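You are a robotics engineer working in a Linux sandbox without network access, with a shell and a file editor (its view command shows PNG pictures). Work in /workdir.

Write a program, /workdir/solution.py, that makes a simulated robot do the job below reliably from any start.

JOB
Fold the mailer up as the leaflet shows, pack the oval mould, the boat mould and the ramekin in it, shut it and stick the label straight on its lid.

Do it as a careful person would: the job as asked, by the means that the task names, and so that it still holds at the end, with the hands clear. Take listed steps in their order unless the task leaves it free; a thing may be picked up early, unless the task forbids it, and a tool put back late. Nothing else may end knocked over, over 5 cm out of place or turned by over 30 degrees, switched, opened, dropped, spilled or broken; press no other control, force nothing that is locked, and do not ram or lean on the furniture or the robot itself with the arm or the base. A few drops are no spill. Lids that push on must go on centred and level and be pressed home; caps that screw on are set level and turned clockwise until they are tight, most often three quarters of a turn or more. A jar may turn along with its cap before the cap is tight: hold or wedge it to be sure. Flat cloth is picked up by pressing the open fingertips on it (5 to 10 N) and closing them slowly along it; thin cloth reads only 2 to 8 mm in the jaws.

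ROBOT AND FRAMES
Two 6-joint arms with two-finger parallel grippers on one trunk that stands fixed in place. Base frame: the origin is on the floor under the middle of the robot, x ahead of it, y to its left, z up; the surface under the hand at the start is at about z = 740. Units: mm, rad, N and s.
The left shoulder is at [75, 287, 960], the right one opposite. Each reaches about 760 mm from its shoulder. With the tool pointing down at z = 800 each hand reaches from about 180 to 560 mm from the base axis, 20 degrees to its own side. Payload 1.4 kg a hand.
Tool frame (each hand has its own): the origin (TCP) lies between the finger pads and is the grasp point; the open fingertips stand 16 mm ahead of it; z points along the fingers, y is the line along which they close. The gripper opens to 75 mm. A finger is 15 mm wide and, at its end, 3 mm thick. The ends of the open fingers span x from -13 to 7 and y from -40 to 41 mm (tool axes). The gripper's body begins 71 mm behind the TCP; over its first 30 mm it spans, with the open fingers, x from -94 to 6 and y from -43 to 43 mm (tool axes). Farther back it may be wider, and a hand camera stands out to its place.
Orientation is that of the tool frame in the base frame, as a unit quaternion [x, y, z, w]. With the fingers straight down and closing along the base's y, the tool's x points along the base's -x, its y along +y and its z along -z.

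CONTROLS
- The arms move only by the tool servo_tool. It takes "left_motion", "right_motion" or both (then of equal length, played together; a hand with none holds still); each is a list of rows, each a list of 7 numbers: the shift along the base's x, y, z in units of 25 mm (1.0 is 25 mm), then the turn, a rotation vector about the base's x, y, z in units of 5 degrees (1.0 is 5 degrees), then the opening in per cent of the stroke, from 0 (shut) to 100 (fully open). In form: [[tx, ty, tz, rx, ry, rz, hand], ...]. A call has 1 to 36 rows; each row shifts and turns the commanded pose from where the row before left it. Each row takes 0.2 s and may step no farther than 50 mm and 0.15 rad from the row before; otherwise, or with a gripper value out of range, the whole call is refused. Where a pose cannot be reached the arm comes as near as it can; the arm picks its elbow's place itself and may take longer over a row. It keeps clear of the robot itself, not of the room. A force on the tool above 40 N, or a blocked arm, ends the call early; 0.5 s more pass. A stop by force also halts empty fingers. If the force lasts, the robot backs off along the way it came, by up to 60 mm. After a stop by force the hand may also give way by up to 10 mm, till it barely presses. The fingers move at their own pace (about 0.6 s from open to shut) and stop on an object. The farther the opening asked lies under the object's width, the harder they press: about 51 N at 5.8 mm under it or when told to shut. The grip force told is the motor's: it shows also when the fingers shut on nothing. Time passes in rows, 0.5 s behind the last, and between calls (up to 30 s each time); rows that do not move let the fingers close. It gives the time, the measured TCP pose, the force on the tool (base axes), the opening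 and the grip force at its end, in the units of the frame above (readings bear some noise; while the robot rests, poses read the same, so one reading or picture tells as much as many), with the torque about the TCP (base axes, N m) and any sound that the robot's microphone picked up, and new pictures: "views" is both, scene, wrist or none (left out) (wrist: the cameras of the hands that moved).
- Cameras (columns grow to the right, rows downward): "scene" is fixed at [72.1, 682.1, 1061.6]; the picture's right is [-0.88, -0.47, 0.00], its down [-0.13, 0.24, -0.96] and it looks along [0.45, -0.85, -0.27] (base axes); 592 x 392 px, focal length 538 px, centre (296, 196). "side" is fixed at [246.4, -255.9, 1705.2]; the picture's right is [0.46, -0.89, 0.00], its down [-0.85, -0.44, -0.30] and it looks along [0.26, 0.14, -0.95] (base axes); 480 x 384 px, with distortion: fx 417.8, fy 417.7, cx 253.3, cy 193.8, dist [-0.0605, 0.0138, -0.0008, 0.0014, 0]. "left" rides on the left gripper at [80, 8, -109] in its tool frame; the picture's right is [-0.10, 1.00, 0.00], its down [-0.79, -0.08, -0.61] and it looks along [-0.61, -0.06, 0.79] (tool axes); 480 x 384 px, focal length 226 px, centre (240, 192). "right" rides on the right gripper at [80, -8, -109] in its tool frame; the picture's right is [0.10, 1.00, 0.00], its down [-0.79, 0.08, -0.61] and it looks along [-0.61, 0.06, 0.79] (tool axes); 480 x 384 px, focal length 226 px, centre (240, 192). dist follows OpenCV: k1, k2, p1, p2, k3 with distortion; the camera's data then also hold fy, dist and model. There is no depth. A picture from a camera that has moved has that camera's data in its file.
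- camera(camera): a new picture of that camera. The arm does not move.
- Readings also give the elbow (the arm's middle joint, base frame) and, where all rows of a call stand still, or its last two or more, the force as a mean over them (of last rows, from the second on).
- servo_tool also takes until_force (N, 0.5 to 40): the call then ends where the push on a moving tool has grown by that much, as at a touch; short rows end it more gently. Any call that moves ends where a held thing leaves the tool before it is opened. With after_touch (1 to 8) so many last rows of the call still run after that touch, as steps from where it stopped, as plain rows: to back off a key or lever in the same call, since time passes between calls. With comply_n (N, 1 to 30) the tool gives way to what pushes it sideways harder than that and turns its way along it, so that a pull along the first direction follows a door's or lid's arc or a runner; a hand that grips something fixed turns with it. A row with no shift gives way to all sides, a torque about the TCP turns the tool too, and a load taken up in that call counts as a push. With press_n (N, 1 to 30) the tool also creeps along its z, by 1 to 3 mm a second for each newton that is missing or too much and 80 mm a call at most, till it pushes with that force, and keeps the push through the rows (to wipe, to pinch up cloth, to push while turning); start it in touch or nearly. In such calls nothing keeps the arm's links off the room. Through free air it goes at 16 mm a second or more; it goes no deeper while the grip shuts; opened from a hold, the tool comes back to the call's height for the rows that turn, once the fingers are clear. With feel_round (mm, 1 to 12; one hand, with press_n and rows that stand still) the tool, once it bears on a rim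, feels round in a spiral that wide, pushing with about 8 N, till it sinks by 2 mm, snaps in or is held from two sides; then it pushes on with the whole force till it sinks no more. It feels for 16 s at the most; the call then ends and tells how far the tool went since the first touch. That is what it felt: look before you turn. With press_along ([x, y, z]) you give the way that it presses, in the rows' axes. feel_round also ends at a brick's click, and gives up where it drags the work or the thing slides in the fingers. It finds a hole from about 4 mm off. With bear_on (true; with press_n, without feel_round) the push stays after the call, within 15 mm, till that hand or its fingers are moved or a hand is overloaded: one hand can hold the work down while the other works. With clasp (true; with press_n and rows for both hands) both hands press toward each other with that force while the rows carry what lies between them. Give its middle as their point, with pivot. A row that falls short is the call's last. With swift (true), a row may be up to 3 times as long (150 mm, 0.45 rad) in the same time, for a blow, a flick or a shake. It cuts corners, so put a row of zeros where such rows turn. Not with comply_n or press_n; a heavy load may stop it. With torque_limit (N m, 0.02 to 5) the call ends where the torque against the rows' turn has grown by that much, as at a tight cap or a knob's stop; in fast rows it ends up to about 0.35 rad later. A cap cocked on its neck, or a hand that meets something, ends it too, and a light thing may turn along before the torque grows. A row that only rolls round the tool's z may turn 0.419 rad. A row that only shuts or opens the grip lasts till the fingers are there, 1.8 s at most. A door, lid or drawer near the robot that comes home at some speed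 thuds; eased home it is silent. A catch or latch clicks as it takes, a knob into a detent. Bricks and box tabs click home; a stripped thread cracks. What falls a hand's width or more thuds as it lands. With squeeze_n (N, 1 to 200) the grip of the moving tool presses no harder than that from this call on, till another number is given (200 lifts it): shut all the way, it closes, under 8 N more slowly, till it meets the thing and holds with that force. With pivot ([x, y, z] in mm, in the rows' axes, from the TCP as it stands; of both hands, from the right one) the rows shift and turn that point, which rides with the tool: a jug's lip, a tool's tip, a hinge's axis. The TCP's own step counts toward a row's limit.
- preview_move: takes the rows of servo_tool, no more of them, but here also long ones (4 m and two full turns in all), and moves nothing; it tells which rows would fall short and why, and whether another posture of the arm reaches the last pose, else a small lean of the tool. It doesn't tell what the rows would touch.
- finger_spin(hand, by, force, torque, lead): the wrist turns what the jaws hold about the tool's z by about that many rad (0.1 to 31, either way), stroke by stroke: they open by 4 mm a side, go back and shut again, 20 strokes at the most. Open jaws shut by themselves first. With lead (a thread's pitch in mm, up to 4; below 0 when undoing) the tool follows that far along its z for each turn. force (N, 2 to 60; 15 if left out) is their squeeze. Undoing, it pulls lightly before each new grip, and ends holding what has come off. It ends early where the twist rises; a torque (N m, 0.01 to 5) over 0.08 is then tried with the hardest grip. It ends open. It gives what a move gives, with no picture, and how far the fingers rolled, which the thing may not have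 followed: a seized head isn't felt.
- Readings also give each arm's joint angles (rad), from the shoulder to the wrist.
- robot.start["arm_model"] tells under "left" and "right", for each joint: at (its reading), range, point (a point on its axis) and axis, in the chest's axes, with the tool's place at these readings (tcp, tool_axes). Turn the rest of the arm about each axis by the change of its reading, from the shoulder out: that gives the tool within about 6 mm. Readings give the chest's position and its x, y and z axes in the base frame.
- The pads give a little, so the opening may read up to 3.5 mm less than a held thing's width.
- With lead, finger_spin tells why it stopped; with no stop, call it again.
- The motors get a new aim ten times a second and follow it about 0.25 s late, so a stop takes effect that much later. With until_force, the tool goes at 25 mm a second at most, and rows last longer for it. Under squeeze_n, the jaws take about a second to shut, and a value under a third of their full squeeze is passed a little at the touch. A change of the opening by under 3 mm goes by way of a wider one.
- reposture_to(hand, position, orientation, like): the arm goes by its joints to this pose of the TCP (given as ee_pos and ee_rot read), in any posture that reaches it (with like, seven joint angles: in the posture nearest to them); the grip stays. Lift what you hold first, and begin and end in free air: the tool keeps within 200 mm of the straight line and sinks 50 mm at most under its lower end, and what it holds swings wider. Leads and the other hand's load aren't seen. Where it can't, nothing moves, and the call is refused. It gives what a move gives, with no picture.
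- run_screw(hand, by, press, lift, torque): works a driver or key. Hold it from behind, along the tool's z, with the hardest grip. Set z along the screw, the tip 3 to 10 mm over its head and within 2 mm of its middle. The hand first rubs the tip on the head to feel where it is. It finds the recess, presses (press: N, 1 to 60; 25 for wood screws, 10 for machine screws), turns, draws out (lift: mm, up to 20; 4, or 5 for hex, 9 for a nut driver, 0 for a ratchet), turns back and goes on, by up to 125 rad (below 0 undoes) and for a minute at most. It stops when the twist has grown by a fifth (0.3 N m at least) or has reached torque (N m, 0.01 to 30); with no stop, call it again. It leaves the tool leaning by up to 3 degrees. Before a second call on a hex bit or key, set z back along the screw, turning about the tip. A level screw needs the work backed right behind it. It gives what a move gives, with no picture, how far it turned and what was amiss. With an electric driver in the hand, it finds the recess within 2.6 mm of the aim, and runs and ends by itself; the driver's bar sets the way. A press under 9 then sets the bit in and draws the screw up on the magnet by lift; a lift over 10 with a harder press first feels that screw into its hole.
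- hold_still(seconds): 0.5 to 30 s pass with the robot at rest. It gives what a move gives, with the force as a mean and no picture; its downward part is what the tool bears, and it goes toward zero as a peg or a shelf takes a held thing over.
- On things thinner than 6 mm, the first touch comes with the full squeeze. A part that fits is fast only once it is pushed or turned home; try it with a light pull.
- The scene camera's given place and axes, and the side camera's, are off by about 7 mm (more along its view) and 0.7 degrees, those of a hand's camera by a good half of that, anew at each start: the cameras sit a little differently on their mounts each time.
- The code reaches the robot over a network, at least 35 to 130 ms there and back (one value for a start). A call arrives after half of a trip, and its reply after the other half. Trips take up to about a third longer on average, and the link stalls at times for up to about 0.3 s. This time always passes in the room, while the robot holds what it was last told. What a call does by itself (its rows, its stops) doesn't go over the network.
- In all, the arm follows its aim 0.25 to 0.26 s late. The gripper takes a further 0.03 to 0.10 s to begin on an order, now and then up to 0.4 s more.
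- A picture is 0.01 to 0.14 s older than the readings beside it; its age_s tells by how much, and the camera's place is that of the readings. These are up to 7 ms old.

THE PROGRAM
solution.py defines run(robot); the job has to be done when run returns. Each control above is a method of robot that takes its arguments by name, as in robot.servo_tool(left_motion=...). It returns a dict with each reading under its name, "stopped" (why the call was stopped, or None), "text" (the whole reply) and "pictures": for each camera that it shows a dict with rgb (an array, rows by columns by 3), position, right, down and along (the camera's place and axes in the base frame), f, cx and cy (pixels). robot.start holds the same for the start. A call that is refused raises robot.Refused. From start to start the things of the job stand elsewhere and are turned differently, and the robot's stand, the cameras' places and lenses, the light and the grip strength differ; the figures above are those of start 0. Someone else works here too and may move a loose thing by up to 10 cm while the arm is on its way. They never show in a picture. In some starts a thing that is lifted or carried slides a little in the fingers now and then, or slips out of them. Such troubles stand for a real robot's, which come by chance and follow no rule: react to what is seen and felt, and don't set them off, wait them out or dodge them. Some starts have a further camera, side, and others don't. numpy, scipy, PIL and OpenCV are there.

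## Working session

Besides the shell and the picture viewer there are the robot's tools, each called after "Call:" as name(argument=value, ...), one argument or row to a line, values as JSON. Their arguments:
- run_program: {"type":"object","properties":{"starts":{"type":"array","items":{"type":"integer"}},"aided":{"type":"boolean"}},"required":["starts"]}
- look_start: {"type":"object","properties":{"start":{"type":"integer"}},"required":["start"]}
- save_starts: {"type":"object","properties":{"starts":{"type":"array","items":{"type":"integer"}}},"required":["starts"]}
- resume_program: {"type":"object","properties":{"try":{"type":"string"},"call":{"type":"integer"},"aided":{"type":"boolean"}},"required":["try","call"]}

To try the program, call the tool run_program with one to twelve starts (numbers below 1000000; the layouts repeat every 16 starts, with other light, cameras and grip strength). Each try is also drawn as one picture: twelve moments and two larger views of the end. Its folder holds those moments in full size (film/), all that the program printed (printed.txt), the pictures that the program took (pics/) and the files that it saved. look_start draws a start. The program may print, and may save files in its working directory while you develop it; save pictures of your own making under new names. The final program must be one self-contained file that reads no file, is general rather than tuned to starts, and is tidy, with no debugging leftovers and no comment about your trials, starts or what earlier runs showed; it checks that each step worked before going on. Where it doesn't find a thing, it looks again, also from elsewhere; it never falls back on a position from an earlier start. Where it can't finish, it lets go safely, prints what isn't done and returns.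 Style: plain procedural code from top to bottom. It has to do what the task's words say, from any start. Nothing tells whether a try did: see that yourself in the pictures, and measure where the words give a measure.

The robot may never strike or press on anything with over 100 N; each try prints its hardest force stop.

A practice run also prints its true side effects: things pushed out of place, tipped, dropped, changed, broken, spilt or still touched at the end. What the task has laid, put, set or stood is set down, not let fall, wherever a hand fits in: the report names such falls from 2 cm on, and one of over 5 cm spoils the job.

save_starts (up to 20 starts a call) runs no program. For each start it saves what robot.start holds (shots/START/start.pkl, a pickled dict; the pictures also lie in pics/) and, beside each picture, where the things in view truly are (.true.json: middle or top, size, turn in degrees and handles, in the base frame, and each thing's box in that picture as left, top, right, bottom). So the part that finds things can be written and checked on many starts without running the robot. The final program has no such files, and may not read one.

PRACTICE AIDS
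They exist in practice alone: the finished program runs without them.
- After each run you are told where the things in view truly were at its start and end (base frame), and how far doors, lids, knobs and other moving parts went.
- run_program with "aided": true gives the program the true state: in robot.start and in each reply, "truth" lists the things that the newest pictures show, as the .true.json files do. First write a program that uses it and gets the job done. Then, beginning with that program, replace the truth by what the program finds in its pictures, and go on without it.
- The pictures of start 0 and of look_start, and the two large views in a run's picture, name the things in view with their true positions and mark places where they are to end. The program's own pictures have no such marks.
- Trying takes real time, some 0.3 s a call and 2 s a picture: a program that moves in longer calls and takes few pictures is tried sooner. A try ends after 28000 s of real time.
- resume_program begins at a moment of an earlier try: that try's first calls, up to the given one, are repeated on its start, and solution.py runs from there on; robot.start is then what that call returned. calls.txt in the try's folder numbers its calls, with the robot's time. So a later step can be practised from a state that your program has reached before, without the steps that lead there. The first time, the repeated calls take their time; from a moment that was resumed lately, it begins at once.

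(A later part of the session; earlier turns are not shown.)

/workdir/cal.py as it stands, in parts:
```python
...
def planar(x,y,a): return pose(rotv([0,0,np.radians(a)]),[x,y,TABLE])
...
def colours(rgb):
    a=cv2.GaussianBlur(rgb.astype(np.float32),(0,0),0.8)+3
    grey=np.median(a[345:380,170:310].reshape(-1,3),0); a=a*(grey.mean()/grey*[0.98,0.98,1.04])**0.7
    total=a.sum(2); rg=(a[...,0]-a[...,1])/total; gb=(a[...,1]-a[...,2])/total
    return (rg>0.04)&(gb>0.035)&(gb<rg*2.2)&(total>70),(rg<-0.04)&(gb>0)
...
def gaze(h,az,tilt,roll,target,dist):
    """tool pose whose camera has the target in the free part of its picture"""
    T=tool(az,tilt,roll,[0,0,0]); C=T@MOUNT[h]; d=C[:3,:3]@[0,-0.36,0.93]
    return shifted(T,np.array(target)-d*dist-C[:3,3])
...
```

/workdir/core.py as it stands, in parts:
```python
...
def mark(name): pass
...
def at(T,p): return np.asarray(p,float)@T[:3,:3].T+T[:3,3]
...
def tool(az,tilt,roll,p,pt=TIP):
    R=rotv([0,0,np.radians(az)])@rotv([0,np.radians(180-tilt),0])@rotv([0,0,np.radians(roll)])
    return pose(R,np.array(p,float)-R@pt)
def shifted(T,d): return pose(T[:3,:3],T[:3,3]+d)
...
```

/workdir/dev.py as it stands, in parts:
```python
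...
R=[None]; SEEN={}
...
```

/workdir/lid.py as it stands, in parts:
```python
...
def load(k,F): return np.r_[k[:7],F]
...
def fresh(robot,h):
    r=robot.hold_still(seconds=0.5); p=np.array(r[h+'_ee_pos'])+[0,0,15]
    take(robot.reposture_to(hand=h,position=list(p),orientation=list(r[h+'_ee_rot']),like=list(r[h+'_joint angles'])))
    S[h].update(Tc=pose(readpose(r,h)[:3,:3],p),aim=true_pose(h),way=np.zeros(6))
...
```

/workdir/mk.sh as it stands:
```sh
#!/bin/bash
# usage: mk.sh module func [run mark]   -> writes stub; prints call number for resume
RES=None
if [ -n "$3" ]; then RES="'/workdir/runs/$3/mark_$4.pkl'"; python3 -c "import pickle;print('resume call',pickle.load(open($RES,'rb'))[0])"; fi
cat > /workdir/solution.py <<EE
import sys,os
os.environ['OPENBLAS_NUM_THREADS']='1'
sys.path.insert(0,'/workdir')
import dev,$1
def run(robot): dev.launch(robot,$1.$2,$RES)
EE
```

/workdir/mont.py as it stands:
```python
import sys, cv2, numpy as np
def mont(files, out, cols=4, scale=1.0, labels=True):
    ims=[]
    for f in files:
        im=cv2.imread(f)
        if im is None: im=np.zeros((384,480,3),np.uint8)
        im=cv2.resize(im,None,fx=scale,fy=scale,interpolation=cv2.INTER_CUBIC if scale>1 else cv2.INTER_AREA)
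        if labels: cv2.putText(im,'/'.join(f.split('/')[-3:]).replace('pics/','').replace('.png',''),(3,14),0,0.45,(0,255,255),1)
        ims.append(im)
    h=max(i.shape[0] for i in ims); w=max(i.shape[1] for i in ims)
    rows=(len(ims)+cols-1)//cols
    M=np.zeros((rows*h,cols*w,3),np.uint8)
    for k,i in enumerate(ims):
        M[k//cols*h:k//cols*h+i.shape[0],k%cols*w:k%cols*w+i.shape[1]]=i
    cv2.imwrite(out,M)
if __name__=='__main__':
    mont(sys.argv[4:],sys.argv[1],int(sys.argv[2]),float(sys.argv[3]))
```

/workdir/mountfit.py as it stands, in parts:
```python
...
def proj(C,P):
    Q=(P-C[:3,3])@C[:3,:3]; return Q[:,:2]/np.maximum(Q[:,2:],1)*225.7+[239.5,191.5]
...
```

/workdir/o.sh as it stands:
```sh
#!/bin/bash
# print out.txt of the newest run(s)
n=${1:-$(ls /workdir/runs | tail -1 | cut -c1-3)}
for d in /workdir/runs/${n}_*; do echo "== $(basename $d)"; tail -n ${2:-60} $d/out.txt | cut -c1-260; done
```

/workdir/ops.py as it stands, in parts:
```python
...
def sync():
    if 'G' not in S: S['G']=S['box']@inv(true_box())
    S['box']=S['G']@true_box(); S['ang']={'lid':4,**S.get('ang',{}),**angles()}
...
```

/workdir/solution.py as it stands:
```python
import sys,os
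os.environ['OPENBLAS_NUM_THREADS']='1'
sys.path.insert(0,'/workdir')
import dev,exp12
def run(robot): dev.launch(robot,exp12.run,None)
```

View /workdir/pics/v4.png

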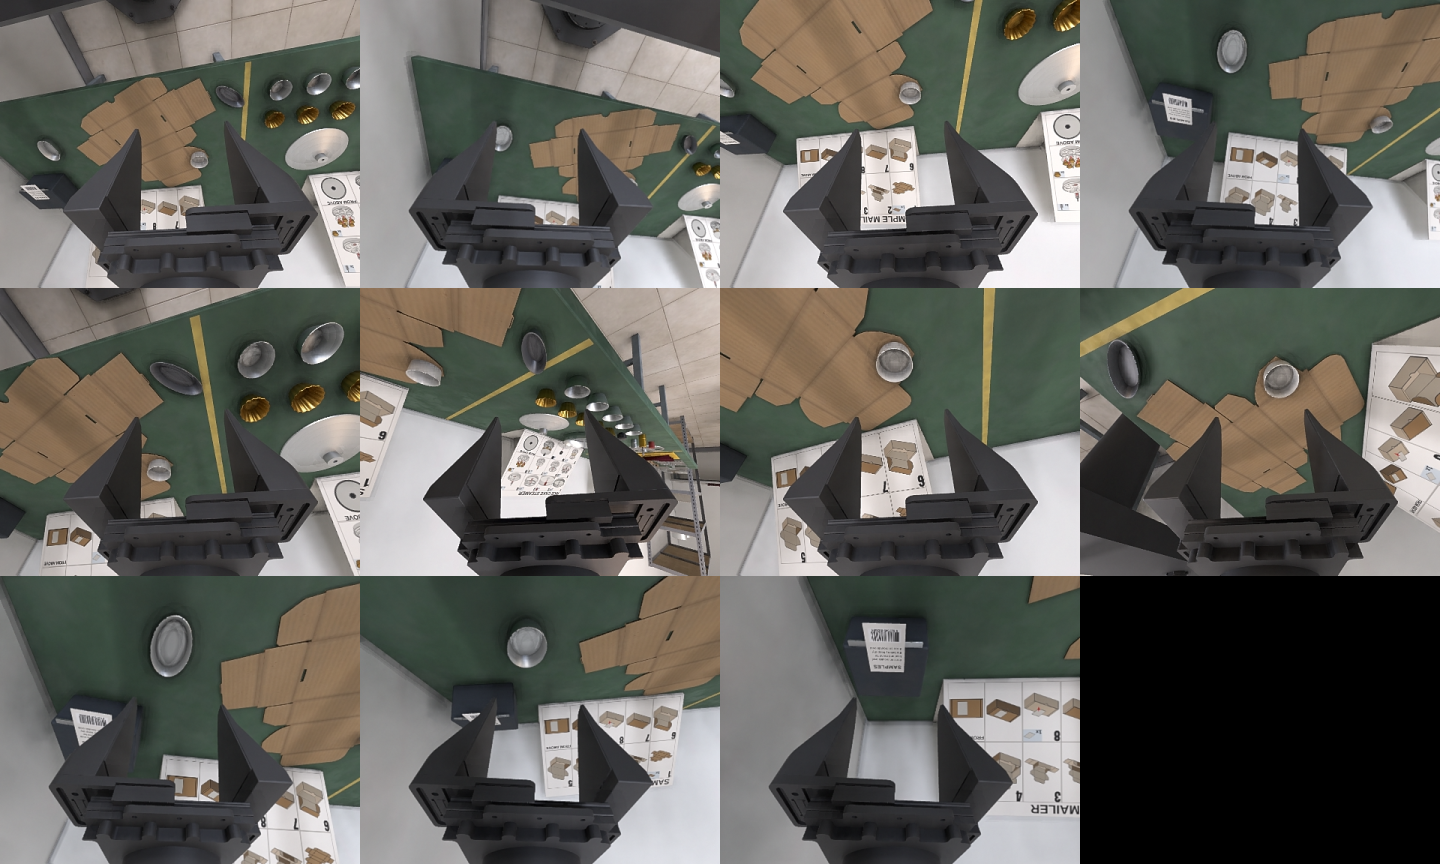

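```bash
cd /workdir; cat > t1.py <<'E'
import pickle,cv2,numpy as np,sys
from cal import *
def ortho(views,z=740,res=1.5):
    xs=np.arange(800,130,-res); ys=np.arange(520,-640,-res); G=np.stack([*np.meshgrid(xs,ys,indexing='ij'),np.full((len(xs),len(ys)),z)],-1)
    best=np.zeros(G.shape[:2]); out=np.zeros((*G.shape[:2],3),np.uint8)
    for v in views:
        u=proj(v['C'],G).astype(np.float32); im=cv2.remap(v['rgb'],u[...,0],u[...,1],cv2.INTER_LINEAR); ok=cv2.remap(1-v['mask'],u[...,0],u[...,1],cv2.INTER_NEAREST)
        d=v['C'][:3,3]-G; sc=d[...,2]/np.linalg.norm(d,axis=-1)*ok*(((G-v['C'][:3,3])@v['C'][:3,2])>0)
        out[sc>best]=im[sc>best]; best=np.maximum(best,sc)
    return out
ims=[]
for s in (0,3,4,6,8,9,12,15):
    d=pickle.load(open(f'runs/077_start{s}/views.pkl','rb')); im=ortho(d['survey'][:4]+d['survey'][4:],res=1.6); cv2.putText(im,str(s),(10,30),0,1,(255,255,0),2); ims.append(im)
cv2.imwrite('pics/o.png',np.vstack([np.hstack(ims[i:i+2]) for i in range(0,len(ims),2)])[...,::-1])
E
python3 t1.py
```

```text
(no output)
```

View /workdir/pics/o.png

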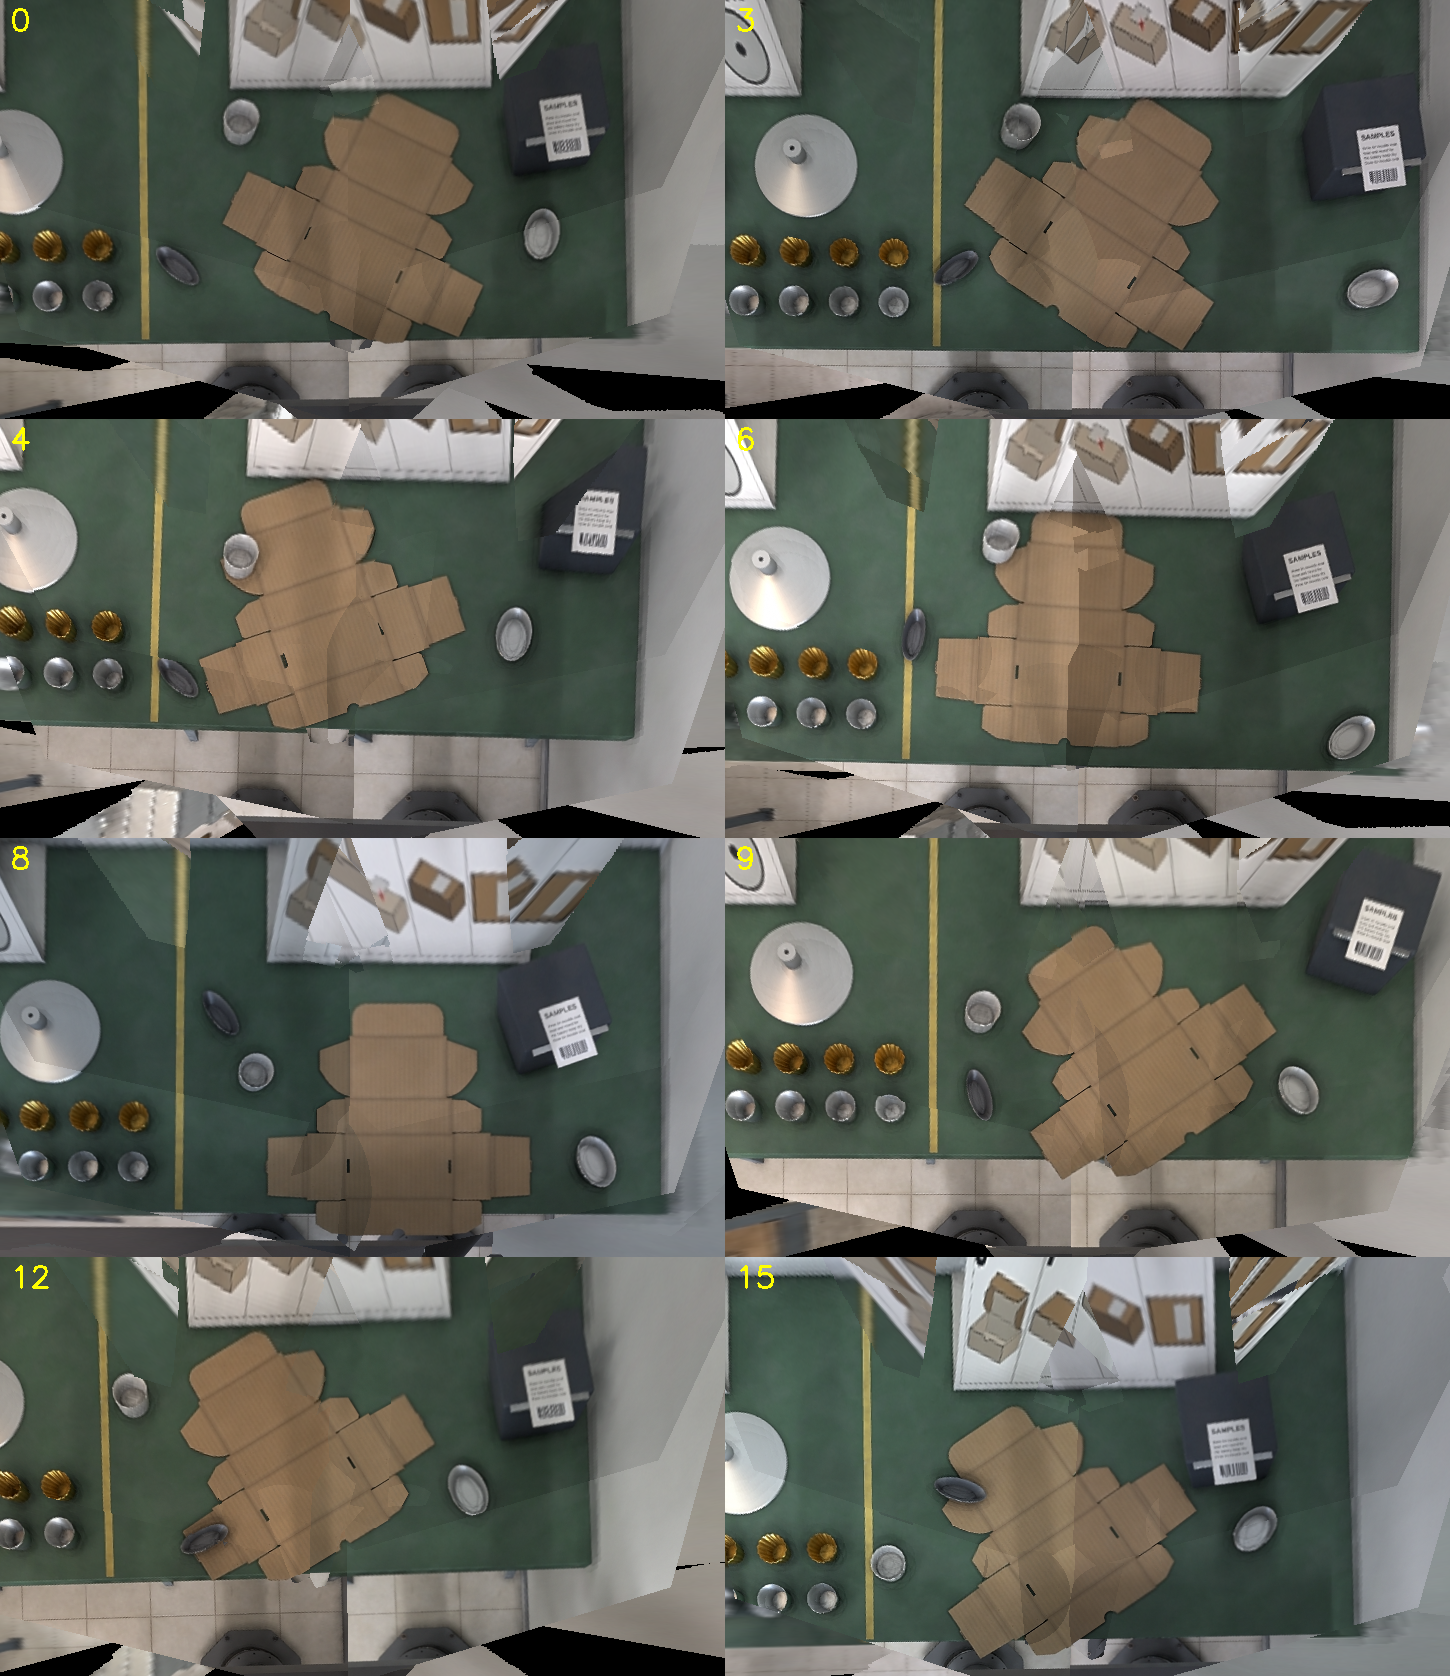

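```bash
cd /workdir; cat > t1.py <<'E'
from cal import *
import pickle,json
LAB=[(522,-366,-82),(591,-348,-102),(483,-357,-72),(503,-471,-82),(568,-385,-93),(509,-400,-118),(503,-381,-74),(545,-293,-79),(448,-364,-71),(581,-469,-108),(553,-331,-79),(524,-355,-90),(516,-356,-82),(470,-311,-69),(542,-271,-78),(450,-294,-83)]
def ok(T):
    for q0 in ([0,0.3,0.6,0.3,1.57,1.5],[0,0.3,0.6,0.3,1.57,-1.5],None):
        q,e=ik('right',T,q0)
        if e<1:
            _,P,_=fk('right',q); return q,P
for x,y,a in LAB+[(412,-10,-90),(440,-10,-90),(412,-60,-90)]:
    B=planar(x,y,a+90); out=[]
    for roll in (90,-90):
      for az in (0,20):
        best=0
        for t in range(30,91,5):
            T=B@tool(az,t,roll,[-31,0,75 if y<-200 else 66]); r=ok(T)
            if r and (r[1][3][0]>205 or r[1][3][2]>905): best=t; w=r[1][3].round()
        out.append((best))
    print(x,y,a,out,w)
d=pickle.load(open('runs/077_start0/views.pkl','rb')); print([d['truth'][k] for k in d['truth'] if 'label' in k or 'feeder' in k])
ims=[]
for s in (0,4,8,15):
    d=pickle.load(open(f'runs/077_start{s}/views.pkl','rb')); v=d['close'][-1][1]; u=np.int32(proj(v['C'],at(d['G'],d['truth']['label']['centre'])))
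    ims.append(cv2.resize(cv2.getRectSubPix(v['rgb'],(170,170),tuple(map(float,u))),None,fx=2,fy=2,interpolation=cv2.INTER_CUBIC))
sc=[]
for s in (11,8):
    im=cv2.imread(f'shots/{s}/pics/000_scene.png')[...,::-1]; t=json.load(open(f'shots/{s}/pics/000_scene.true.json')); t=t['things'] if isinstance(t,dict) and 'things' in t else t
    try:
        b=[a for a in t if a['name']=='label'][0]['box']; sc.append(cv2.resize(cv2.getRectSubPix(im.copy(),(136,68),((b[0]+b[2])/2,(b[1]+b[3])/2+10)),None,fx=5,fy=5,interpolation=cv2.INTER_CUBIC))
    except Exception as e: print(e); sc.append(np.zeros((340,680,3),np.uint8))
cv2.imwrite('pics/o.png',np.vstack([np.hstack(ims),np.hstack(sc)])[...,::-1])
E
python3 t1.py
```

```text
522 -366 -82 [75, 85, 70, 75] [ 253. -386.  892.]
591 -348 -102 [75, 80, 80, 75] [ 309. -317.  882.]
483 -357 -72 [75, 85, 70, 80] [ 229. -407.  881.]
503 -471 -82 [80, 85, 75, 85] [ 239. -472.  851.]
568 -385 -93 [75, 85, 75, 75] [ 288. -371.  885.]
509 -400 -118 [70, 70, 75, 70] [ 249. -312.  903.]
503 -381 -74 [80, 85, 70, 80] [ 246. -422.  880.]
545 -293 -79 [75, 80, 70, 75] [ 272. -339.  887.]
448 -364 -71 [75, 85, 65, 0] [ 191. -360.  932.]
581 -469 -108 [80, 85, 80, 80] [ 303. -394.  861.]
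553 -331 -79 [75, 85, 70, 75] [ 283. -369.  890.]
524 -355 -90 [70, 80, 70, 70] [ 252. -353.  908.]
516 -356 -82 [75, 80, 70, 75] [ 246. -377.  891.]
470 -311 -69 [75, 85, 65, 0] [ 207. -327.  928.]
542 -271 -78 [75, 80, 70, 75] [ 269. -324.  886.]
450 -294 -83 [65, 75, 60, 65] [ 189. -322.  929.]
412 -10 -90 [0, 65, 70, 65] [180. -79. 922.]
440 -10 -90 [70, 70, 70, 65] [204. -78. 920.]
412 -60 -90 [70, 65, 70, 65] [ 175. -128.  920.]
[{'name': 'label', 'centre': [522.0, -366.0, 815.0], 'size': [52.0, 76.0, 0.0], 'yaw': -82.0, 'tilt': 0, 'foot_top_z': [815.0, 816.0]}, {'name': 'label feeder', 'centre': [567.0, -360.0, 777.0], 'size': [120.0, 118.0, 75.0], 'yaw': -82.0, 'tilt': 0, 'foot_top_z': [740.0, 815.0]}]
```

View /workdir/pics/o.png

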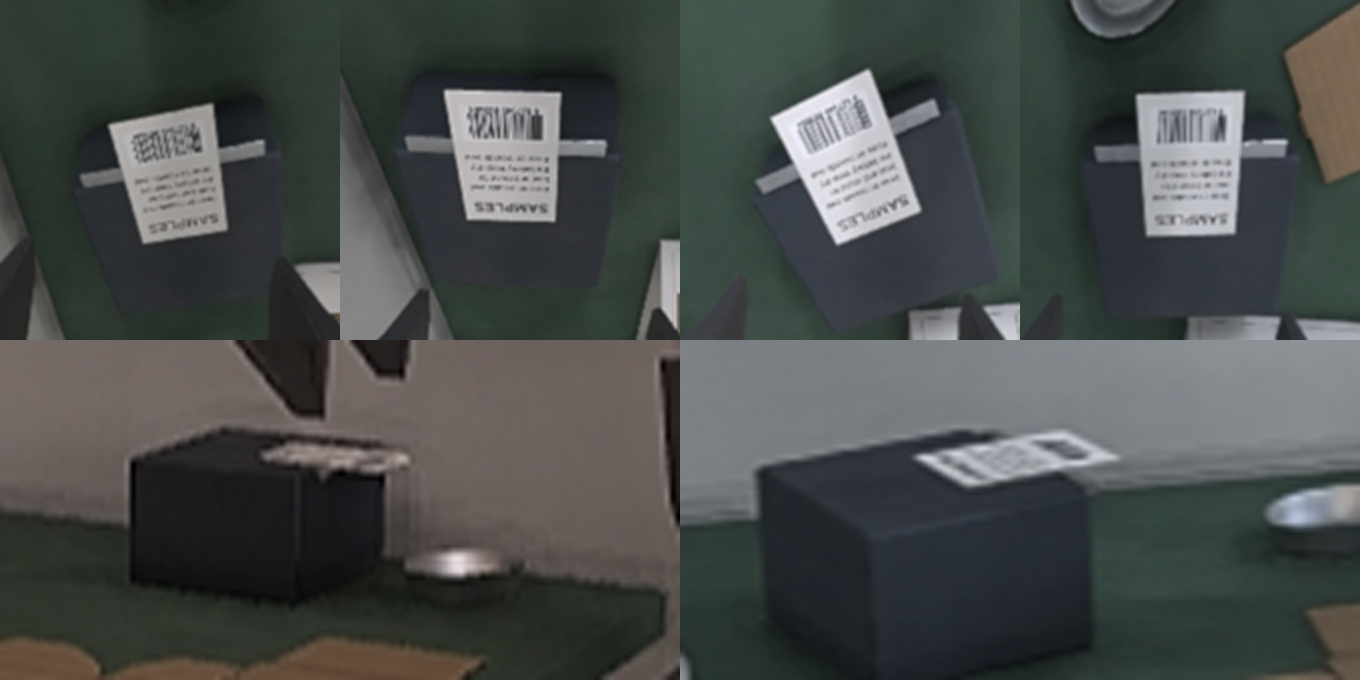

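```bash
cd /workdir; cat > t1.py <<'E'
from cal import *
import pickle,json
ims=[]
for s in (12,3,9):
    d=pickle.load(open(f'runs/077_start{s}/views.pkl','rb')); ims.append(np.hstack([d['survey'][1]['rgb'],d['close'][-1][1]['rgb'],cv2.resize(cv2.imread(f'shots/{s}/pics/000_scene.png')[...,::-1],(580,384))]))
cv2.imwrite('pics/o.png',np.vstack(ims)[...,::-1])
E
python3 t1.py
```

```text
(no output)
```

View /workdir/pics/o.png

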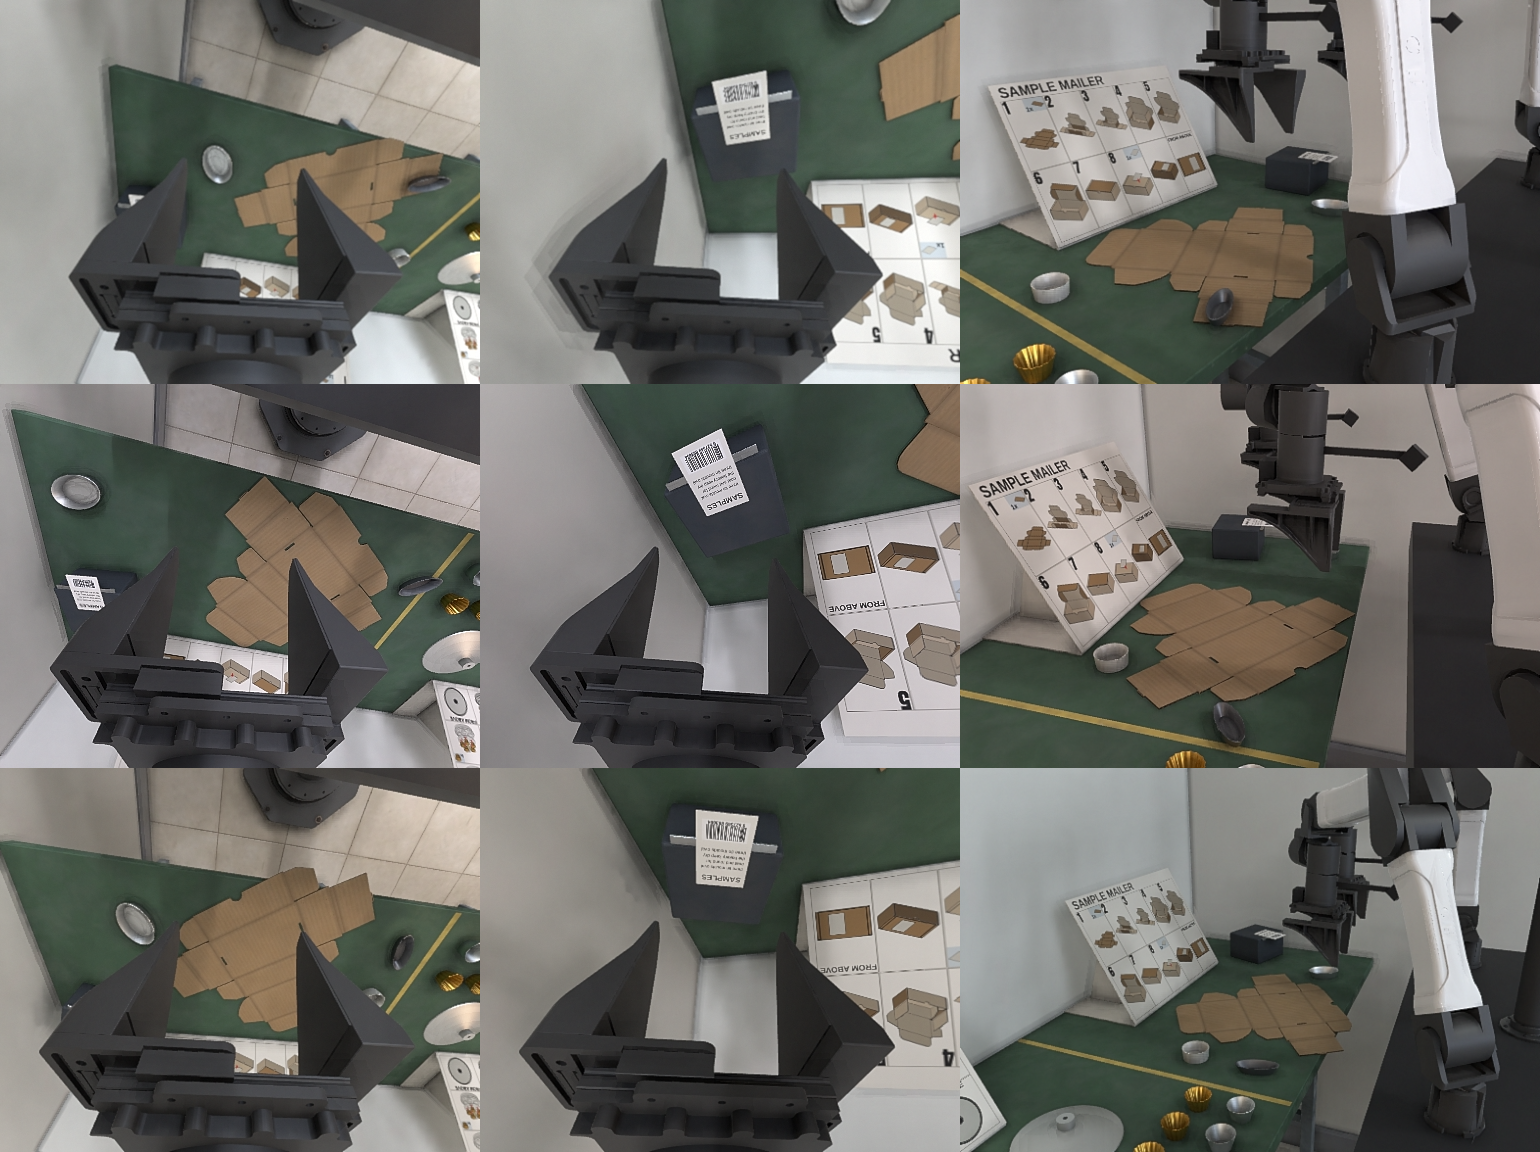

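```bash
cd /workdir; cat > exp13.py <<'E'
from lid import *
import pickle
def thing(n): return [a for a in dev.R[0].known.values() if a['name']==n][0]
def snap(robot,name,cams=(L,R)):
    ims=[robot.camera(camera=c)['pictures'][c]['rgb'] for c in cams]
    cv2.imwrite(f's{dev.R[0].n:03d}_{name}.png',np.hstack(ims)[...,::-1]); a=thing('label')
    print(name,a['centre'],a['yaw'],a['tilt'],a['size'],a['foot_top_z'],{k:v for k,v in a.items() if k not in('name','centre','yaw','tilt','size','foot_top_z','box')},'tip',at(inv(S['G']),tip(R)),S['r']['right_width'],S['r']['right_ft_force'])
def run(robot):
    robot.camera(camera='side'); fresh(robot,L); fresh(robot,R); sync(); a=thing('label'); B=S['G']@planar(*a['centre'][:2],a['yaw']+90); B[2,3]=815; S['lab']=B
    k=lambda x,z,t=60:B@tool(0,t,-90,[x,0,z])
    go(robot,R,shifted(S[R]['aim'],[0,-80,60]),tool(0,20,-90,[400,-300,900]),k(-70,15),grip=20,step=30)
    go(robot,L,tool(-60,30,0,[330,50,930]),gaze(L,-85,52,0,at(B,[-50,0,0]),270),grip=75,step=30); snap(robot,'pre')
    go(robot,R,k(-45,2),tol=1); go(robot,R,k(-30,-1),step=5,tol=1); snap(robot,'at')
    go(robot,R,grip=0,still=4); snap(robot,'pinch'); mark('pinch')
    for i,(x,z) in enumerate([(-29,8),(-26,18),(-22,30),(-22,45),(-35,70)]):
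        go(robot,R,k(x,z),step=5); snap(robot,f'up{i}')
    mark('up')
E
./mk.sh exp13 run 075_start11 shut
```

```text
resume call 231
```

Call:
resume_program(
  try="075_start11",
  call=231,
  aided=true,
)

```text
start 11: the program ran to its end; ended at 511 s after 39 calls; force stops 0; side effects: sb label is still touched; picture: runs/078_start11/film.png
truly, at the start (base frame, mm): mailer middle [427.0, -25.0, 741.0], turned -90.0 degrees; oval mould middle [450.0, -374.0, 749.0], turned -26.0 degrees; mailer inside top [431.0, -25.0, 743.0], turned -90.0 degrees; boat mould middle [470.0, 304.0, 748.0], turned 167.0 degrees; ramekin middle [577.0, 300.0, 751.0], turned 129.0 degrees; label middle [524.0, -355.0, 815.0], turned -90.0 degrees; mailer right front ear middle [348.0, -132.0, 741.0], turned to -0.0 degrees (shut 90.0, open 0.0); mailer left front ear middle [348.0, 83.0, 741.0], turned to -0.0 degrees (shut 90.0, open 0.0); mailer right wall top middle [427.0, -174.0, 741.0], turned to -0.0 degrees (shut 90.0, open 0.0); mailer right outer wall middle [427.0, -142.0, 741.0], turned to -0.0 degrees (shut 90.0, open 0.0); mailer right inner wall middle [427.0, -206.0, 741.0], turned to -0.0 degrees (shut 90.0, open 0.0); mailer left wall top middle [427.0, 125.0, 741.0], turned to -0.0 degrees (shut 90.0, open 0.0); mailer left outer wall middle [427.0, 93.0, 741.0], turned to -0.0 degrees (shut 90.0, open 0.0); mailer left inner wall middle [427.0, 157.0, 741.0], turned to -0.0 degrees (shut 90.0, open 0.0); mailer front wall middle [347.0, -24.0, 741.0], turned to -0.0 degrees (shut 90.0, open 0.0); mailer right back ear middle [506.0, -132.0, 741.0], turned to 0.0 degrees (shut 90.0, open 0.0)
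truly, at the end (base frame, mm): mailer middle [400.0, 9.0, 741.0], turned -87.0 degrees; oval mould middle [450.0, -374.0, 749.0], turned -26.0 degrees; boat mould middle [470.0, 304.0, 748.0], turned 167.0 degrees; ramekin middle [577.0, 300.0, 751.0], turned 129.0 degrees; label middle [521.0, -345.0, 869.0], turned -86.0 degrees; label feeder middle [569.0, -355.0, 777.0], turned -90.0 degrees; mailer right wall top middle [404.0, -76.0, 799.0], turned to 93.5 degrees (shut 90.0, open 0.0); mailer right outer wall middle [404.0, -79.0, 771.0], turned to 89.5 degrees (shut 90.0, open 0.0); mailer lid middle [407.0, 10.0, 799.0], turned to 95.6 degrees (shut 90.0, open 0.0); mailer tuck flap middle [355.0, 7.0, 773.0], turned to 83.2 degrees (shut 90.0, open 0.0); mailer front wall middle [348.0, 7.0, 770.0], turned to 89.0 degrees (shut 90.0, open 0.0); mailer left wall top middle [396.0, 94.0, 799.0], turned to 92.8 degrees (shut 90.0, open 0.0); mailer left inner wall middle [396.0, 91.0, 771.0], turned to 86.5 degrees (shut 90.0, open 0.0); mailer left outer wall middle [396.0, 98.0, 771.0], turned to 89.5 degrees (shut 90.0, open 0.0)
truly, parts that move: mailer right front ear turns from 90 (shut) to 0 (open) degrees: -0 at the start, -0 to -0 on the way, -0 at the end; mailer left front ear turns from 90 (shut) to 0 (open) degrees: -0 at the start, -0 to 90 on the way, 89.4 at the end; mailer right wall top turns from 90 (shut) to 0 (open) degrees: -0 at the start, -0 to 94.6 on the way, 93.5 at the end; mailer right outer wall turns from 90 (shut) to 0 (open) degrees: -0 at the start, -0 to 89.5 on the way, 89.5 at the end; mailer right inner wall turns from 90 (shut) to 0 (open) degrees: -0 at the start, -0 to 85.8 on the way, 85.8 at the end; mailer left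 wall top turns from 90 (shut) to 0 (open) degrees: -0 at the start, -0 to 94.8 on the way, 92.8 at the end; mailer left outer wall turns from 90 (shut) to 0 (open) degrees: -0 at the start, -0 to 90.4 on the way, 89.5 at the end; mailer left inner wall turns from 90 (shut) to 0 (open) degrees: -0 at the start, -0 to 86.5 on the way, 86.5 at the end
```

```bash
cd /workdir; ./o.sh "" 100 | cut -c1-190; d=$(ls -d runs/* | tail -1); python3 mont.py pics/o.png 2 0.8 $d/s*.png
```

```text
== 078_start11
237 UNREACH left 22 [ 463. -251.  910.]
240 pre [524.0, -355.0, 815.0] -90.0 0 [52.0, 76.0, 0.0] [815.0, 816.0] {} tip [ 453.8 -350.6  831.3] 20.2 [-1.2, 5.2, 6.0]
252 at [524.0, -355.0, 815.0] -90.0 0 [52.0, 76.0, 0.0] [815.0, 816.0] {} tip [ 490.3 -356.1  812.8] 20.2 [-10.1, 19.6, 5.6]
255 pinch [530.0, -355.0, 821.0] -91.0 1 [52.0, 76.0, 0.0] [815.0, 827.0] {} tip [ 496.4 -355.7  823.3] 0.1 [-15.0, 22.4, 7.7]
255 MARK pinch
258 up0 [527.0, -354.0, 827.0] -92.0 26 [52.0, 76.0, 0.0] [815.0, 839.0] {} tip [ 495.5 -354.4  825.5] 0.1 [-10.2, 22.1, -5.0]
261 up1 [523.0, -350.0, 829.0] -92.0 31 [52.0, 76.0, 0.0] [815.0, 844.0] {} tip [ 493.5 -350.2  827. ] 0.1 [-9.4, 21.3, -7.9]
264 up2 [524.0, -350.0, 828.0] -92.0 26 [52.0, 76.0, 0.0] [815.0, 840.0] {} tip [ 494.1 -350.5  829. ] 0.1 [-7.6, 17.4, -10.2]
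267 up3 [518.0, -343.0, 823.0] -90.0 21 [52.0, 76.0, 0.0] [811.0, 835.0] {} tip [ 488.1 -346.6  829.7] 0.2 [-2.7, 17.6, -13.7]
270 up4 [521.0, -345.0, 869.0] -86.0 34 [52.0, 76.0, 0.0] [848.0, 890.0] {} tip [ 491.4 -348.6  888.7] 0.1 [6.3, 15.1, -6.9]
270 MARK up
270 MARK end
270 END real 50 cpu 3 sim None
```

View /workdir/pics/o.png

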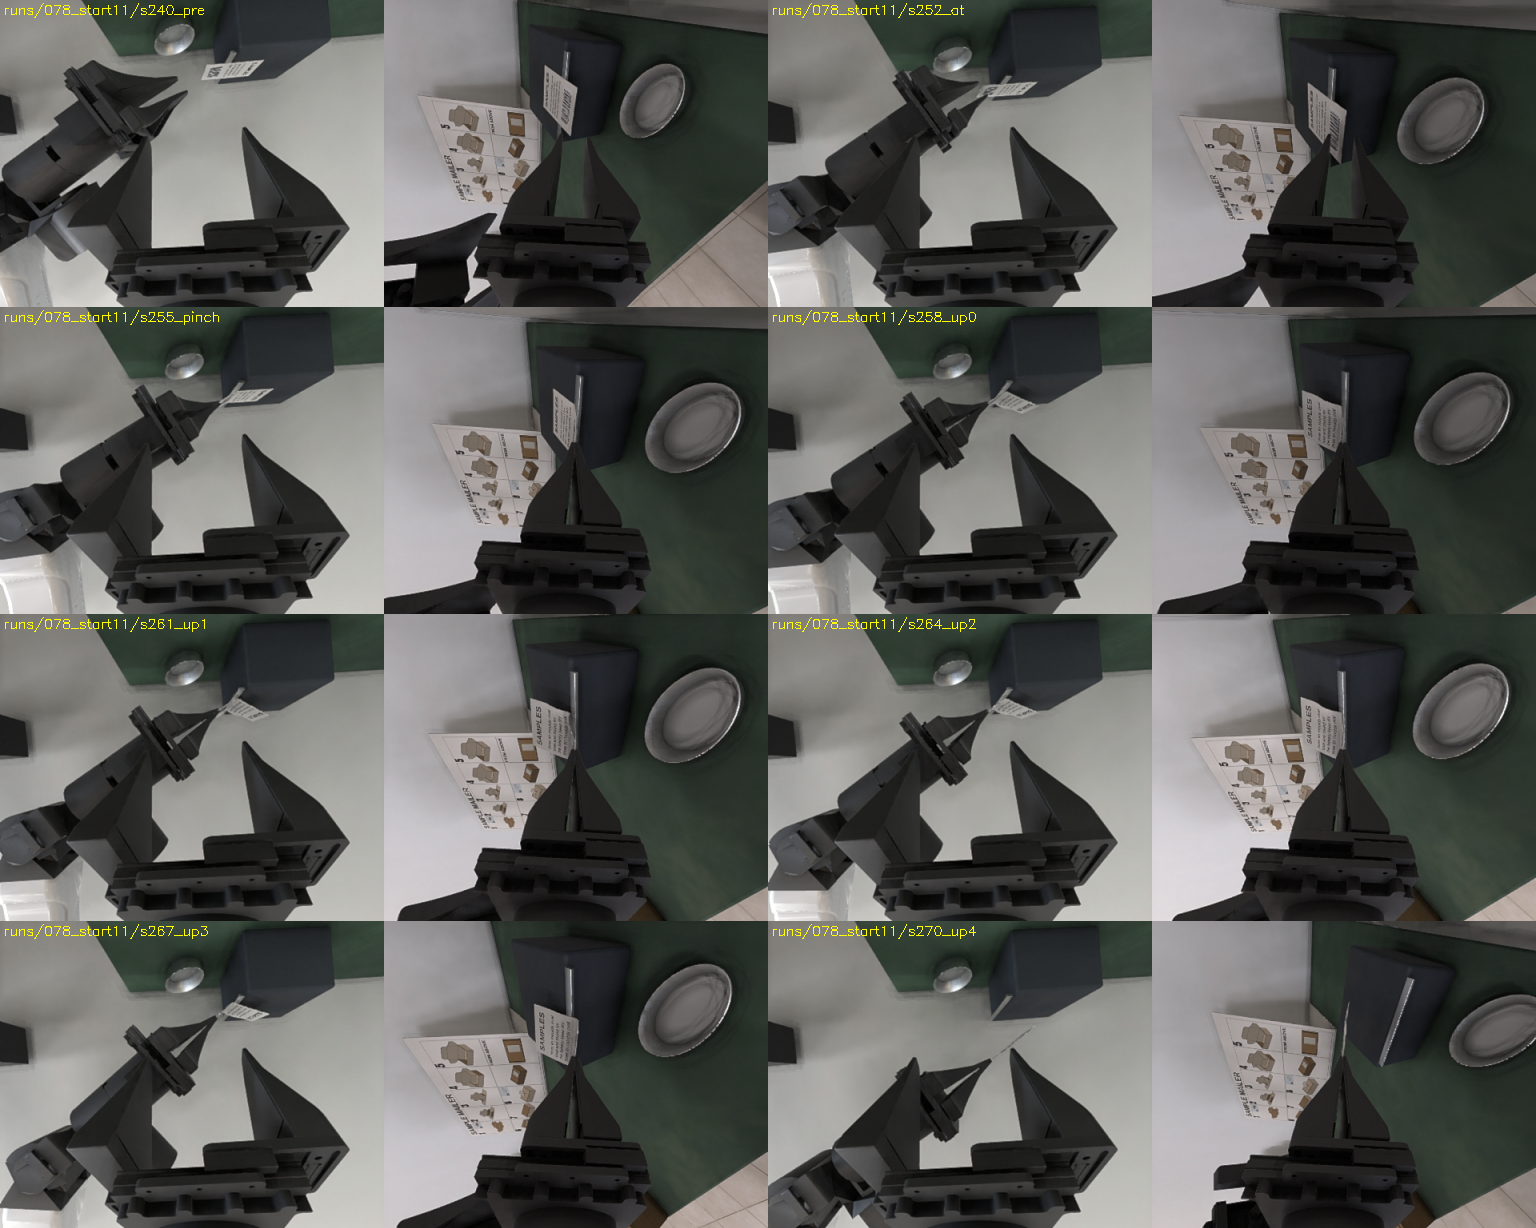

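```bash
cd /workdir; cat viz.py; cat runs/078_start11/calls.txt | tail -5 | cut -c1-200
```

```text
"""dev only: renderer and clearance checks"""
from cal import *
from scipy.spatial import ConvexHull,cKDTree
CUBE=np.array([[a,b,c] for a in(-1,1) for b in(-1,1) for c in(-1,1)],float)
def cyl(a,b,r):
    a=np.array(a,float);b=np.array(b,float);d=(b-a)/np.linalg.norm(b-a);u=np.cross(d,[0.3,0.5,0.81]);u/=np.linalg.norm(u);v=np.cross(d,u)
    c=np.array([np.cos(t)*u+np.sin(t)*v for t in np.arange(10)*np.pi/5])*r
    return np.r_[a+c,b+c]
def boxp(x0,x1,y0,y1,z0,z1): return np.array([[x,y,z] for x in(x0,x1) for y in(y0,y1) for z in(z0,z1)],float)
SEC=[(16,-3.5,5.5,3),(-3,-18,5,6),(-22,-35.5,5,12.2),(-42,-62,5,21.3),(-52,-94,5,24),(-61,-94,5,26.6)]
def hand_parts(w,s=1):
    out={}
    for sg,n in((1,'f+'),(-1,'f-')):
        for k,(a,b) in enumerate(zip(SEC,SEC[1:])):
            out[n+str(k)]=np.array([[x,sg*(w/2+y),z] for z,x0,x1,t in(a,b) for x,y in((x0,0),(x1,0),(x1,t),(x0,t*0.5))],float)
    out['body']=boxp(-94,6,-46,46,-101,-61); out['wrist']=cyl([-44,0,-101],[-44,0,-195],30)
    out['cam']=CUBE*15+[88,8*s,-118]; out['stalk']=cyl([-20,0,-118],[80,8*s,-118],5)
    return out
def arm_parts(h,T,w,q=None):
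    if q is None: q,e=ik(h,T)
    _,P,A=fk(h,q); out={k:at(T,v) for k,v in hand_parts(w,SIDE[h]).items()}
    out['j5']=cyl(P[4]-A[4]*30,P[4]+A[4]*62,32); out['l4']=cyl(P[3],P[4]+A[4]*45,28); out['j4']=cyl(P[3]-A[3]*38,P[3]+A[3]*38,32)
    out['fore']=cyl(P[2]+(P[3]-P[2])*0.1,P[3],34); out['upper']=cyl(P[1],P[2],38)
    return out
def card_parts(B,ang):
    F=frames(ang); return {n:at(B@F[i],np.r_[np.c_[POLY[i],np.zeros(len(POLY[i]))],np.c_[POLY[i],np.full(len(POLY[i]),3.)]]) for i,n in enumerate(NAMES)}
def cloud(V,gap=3.0):
    H=ConvexHull(V,qhull_options='QJ'); out=[]
    for a,b,c in V[H.simplices]:
        n=int(max(np.linalg.norm(b-a),np.linalg.norm(c-a),np.linalg.norm(c-b))/gap)+1; i,j=np.triu_indices(n+1); u=i/n; v=(j-i)/n
        out.append(a+np.outer(u,b-a)+np.outer(v,c-a))
    return np.concatenate(out)
def gap(U,V):
    """distance between two convex point sets (negative: overlap), by separating directions"""
    v=U.mean(0)-V.mean(0); best=-1e9
    for i in range(60):
        n=np.linalg.norm(v)
        if n<1e-3: break
        w=U[(U@v).argmin()]-V[(V@v).argmax()]; best=max(best,w@v/n)
        if n-best<0.2: return best
        d=w-v; v=v+d*np.clip(-(v@d)/(d@d+1e-12),0,1)
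    if best>0: return best
    E=np.r_[ConvexHull(U,qhull_options='QJ').equations[:,:3],-ConvexHull(V,qhull_options='QJ').equations[:,:3],DIRS]
    return max(best,((V@E.T).min(0)-(U@E.T).max(0)).max())
DIRS=np.random.default_rng(0).normal(size=(400,3)); DIRS/=np.linalg.norm(DIRS,axis=1)[:,None]
def gaps(A_,B_,lim=12):
    out={}
    for a,U in A_.items():
        for b,V in B_.items():
            if np.any(U.min(0)-V.max(0)>lim) or np.any(V.min(0)-U.max(0)>lim): continue
            g=gap(U,V); k=(a[:2] if a[0]=='f' and a[1] in '+-' else a,b[:2] if b[0]=='f' and b[1] in '+-' else b)
            if g<lim: out[k]=min(out.get(k,99),g)
    return ' '.join(f'{a}/{b}={g:.0f}' for (a,b),g in sorted(out.items(),key=lambda x:x[1]))
def render(groups,target,az,el,scale=1.0,size=(400,330)):
    W,H=size; d=-np.array([np.cos(np.radians(el))*np.cos(np.radians(az)),np.cos(np.radians(el))*np.sin(np.radians(az)),np.sin(np.radians(el))])
    r=np.array([-np.sin(np.radians(az)),np.cos(np.radians(az)),0]); R=np.column_stack([r,np.cross(d,r),d])
    img=np.full((H,W,3),235,np.uint8); Z=np.full((H,W),1e9); ID=np.zeros((H,W),int); k=0
    for parts,col in groups:
        for n,V in parts.items():
            k+=n[-1] not in '1234' or n[0]!='f'; Q=(V-target)@R*scale+[W/2,H/2,0]; hull=ConvexHull(Q,qhull_options='QJ')
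            for s,e in zip(hull.simplices,hull.equations):
                if e[2]>-0.02: continue
                m=np.zeros((H,W),np.uint8); cv2.fillConvexPoly(m,np.int32(np.round(Q[s,:2])),1); y,x=np.nonzero(m)
                z=np.clip(-(e[0]*x+e[1]*y+e[3])/e[2],Q[s,2].min(),Q[s,2].max()); ok=z<Z[y,x]; y,x=y[ok],x[ok]; Z[y,x]=z[ok]; ID[y,x]=k
                img[y,x]=np.clip(np.array(col)*(0.65+0.45*(e[:3]@[-0.35,-0.55,-0.75])),0,255)
    img[1:,1:][(ID[1:,1:]!=ID[:-1,1:])|(ID[1:,1:]!=ID[1:,:-1])]//=2
    return img
def scene(B,ang,hands,edge=None,views=((180,20),(-90,10),(180,89)),scale=0.8,label='',only=None,size=(400,330)):
    edge=B[0,3]-90 if edge is None else edge
    g=[({'t':boxp(edge,900,-600,600,715,740)},(110,150,100)),(card_parts(B,ang),(110,170,220))]
    for h,(T,w,*q) in hands.items():
        p=arm_parts(h,T,w,*q); g.append(({k:v for k,v in p.items() if k not in('upper','fore')},(230,170,150) if h=='left' else (150,150,230)))
    im=np.hstack([render(g,B[:3,3]+[10,0,80],a,e,scale,size) for a,e in views]); cv2.putText(im,label,(4,14),0,0.45,(0,0,0),1)
    return im
def check(B,ang,hands,lim=10):
    p={h:arm_parts(h,*v) for h,v in hands.items()}; out=[]
    for h,v in hands.items():
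        q,e=ik(h,v[0]); m=np.degrees(np.minimum(q-LO,HI-q))
        out.append(f"{h[0]}: q={np.degrees(q).round().astype(int)}"+(f' UNREACH {e:.0f}' if e>1 else '')+' '+gaps(p[h],card_parts(B,ang),lim)+' '+gaps({k:v for k,v in p[h].items() if k[0]!='f' or k=='fore'},{'table':boxp(200,900,-600,600,715,740),'stand':boxp(-100,165,-435,435,783,860)},20))
    if len(p)==2: out.append('LR: '+gaps(p['left'],p['right'],30))
    return ' | '.join(out)
def sym(**k):
    out={}
    for n,v in k.items():
        if n in IDX: out[n]=v
        else: out[n+'L']=out[n+'R']=v
    return out
def sweep(B,h,items,side=0,other=None,lim=5,edge=200):
    """items: (label,key,angles)"""
    import ops
    S['box']=B; q=None
    for lab,k,ang in items:
        T,w,_=ops.kpose(h,k,side); q,e=ik(h,T,q); p=arm_parts(h,T,w,q); p.pop('upper')
        s=f"{lab}: "+(f'UNREACH {e:.0f} q={np.degrees(q).round()} ' if e>1 else '')+gaps(p,card_parts(B,ang),lim)+' '+gaps({k:v for k,v in p.items() if k[0]!='f' or k=='fore'},{'table':boxp(edge,900,-600,600,715,740),'stand':boxp(-100,165,-435,435,783,860)},15)
        if other is not None:
            To,wo,_=ops.kpose(OTHER[h],other); s+=' LR '+gaps(p,arm_parts(OTHER[h],To,wo),25)
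        print(s)
266 509.1 s camera
267 509.2 s camera
268 511.3 s servo_tool
269 511.3 s camera
270 511.4 s camera
```

```bash
cd /workdir; cat > t1.py <<'E'
from cal import *
import pickle,json
def chroma(rgb):
    a=cv2.GaussianBlur(rgb.astype(np.float32),(0,0),0.8)+3
    grey=np.median(a[345:380,170:310].reshape(-1,3),0); a=a*(grey.mean()/grey*[0.98,0.98,1.04])**0.7
    total=a.sum(2); return (a[...,0]-a[...,1])/total,(a[...,1]-a[...,2])/total,total
rows=[]
for s in (0,3,4,6,8,9,12,15):
    d=pickle.load(open(f'runs/077_start{s}/views.pkl','rb')); top=[];bot=[]
    for n in('boat mould','ramekin','oval mould'):
      vs=[v for m,v in d['close'] if m==n]
      for v in (vs[0],vs[-1]):
        u=tuple(map(float,proj(v['C'],at(d['G'],d['truth'][n]['centre'])))); rg,gb,t=chroma(v['rgb'])
        c=np.uint8(np.clip(np.dstack([128+rg*900,128+rg*0,128-gb*900]),0,255))
        top+=[cv2.getRectSubPix(v['rgb'],(120,120),u),cv2.getRectSubPix(c,(120,120),u)]
    rows.append(np.hstack(top))
    v=d['close'][0][1]; rg,gb,t=chroma(v['rgb']); card,green=colours(v['rgb']); print(s,'green',np.median(rg[green]).round(3),np.median(gb[green]).round(3),np.median(t[green]).round(),'card',np.median(rg[card]).round(3),np.median(gb[card]).round(3),np.median(t[card]).round())
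cv2.imwrite('pics/o.png',np.vstack(rows)[...,::-1])
E
python3 t1.py
```

```text
0 green -0.072 0.055 176.0 card 0.073 0.075 288.0
3 green -0.075 0.047 202.0 card 0.065 0.068 314.0
4 green -0.066 0.055 208.0 card 0.074 0.076 327.0
6 green -0.065 0.054 267.0 card 0.073 0.073 397.0
8 green -0.083 0.042 203.0 card 0.059 0.062 314.0
9 green -0.068 0.054 227.0 card 0.074 0.073 329.0
12 green -0.066 0.063 196.0 card 0.077 0.08 302.0
15 green -0.075 0.056 207.0 card 0.07 0.076 300.0
```

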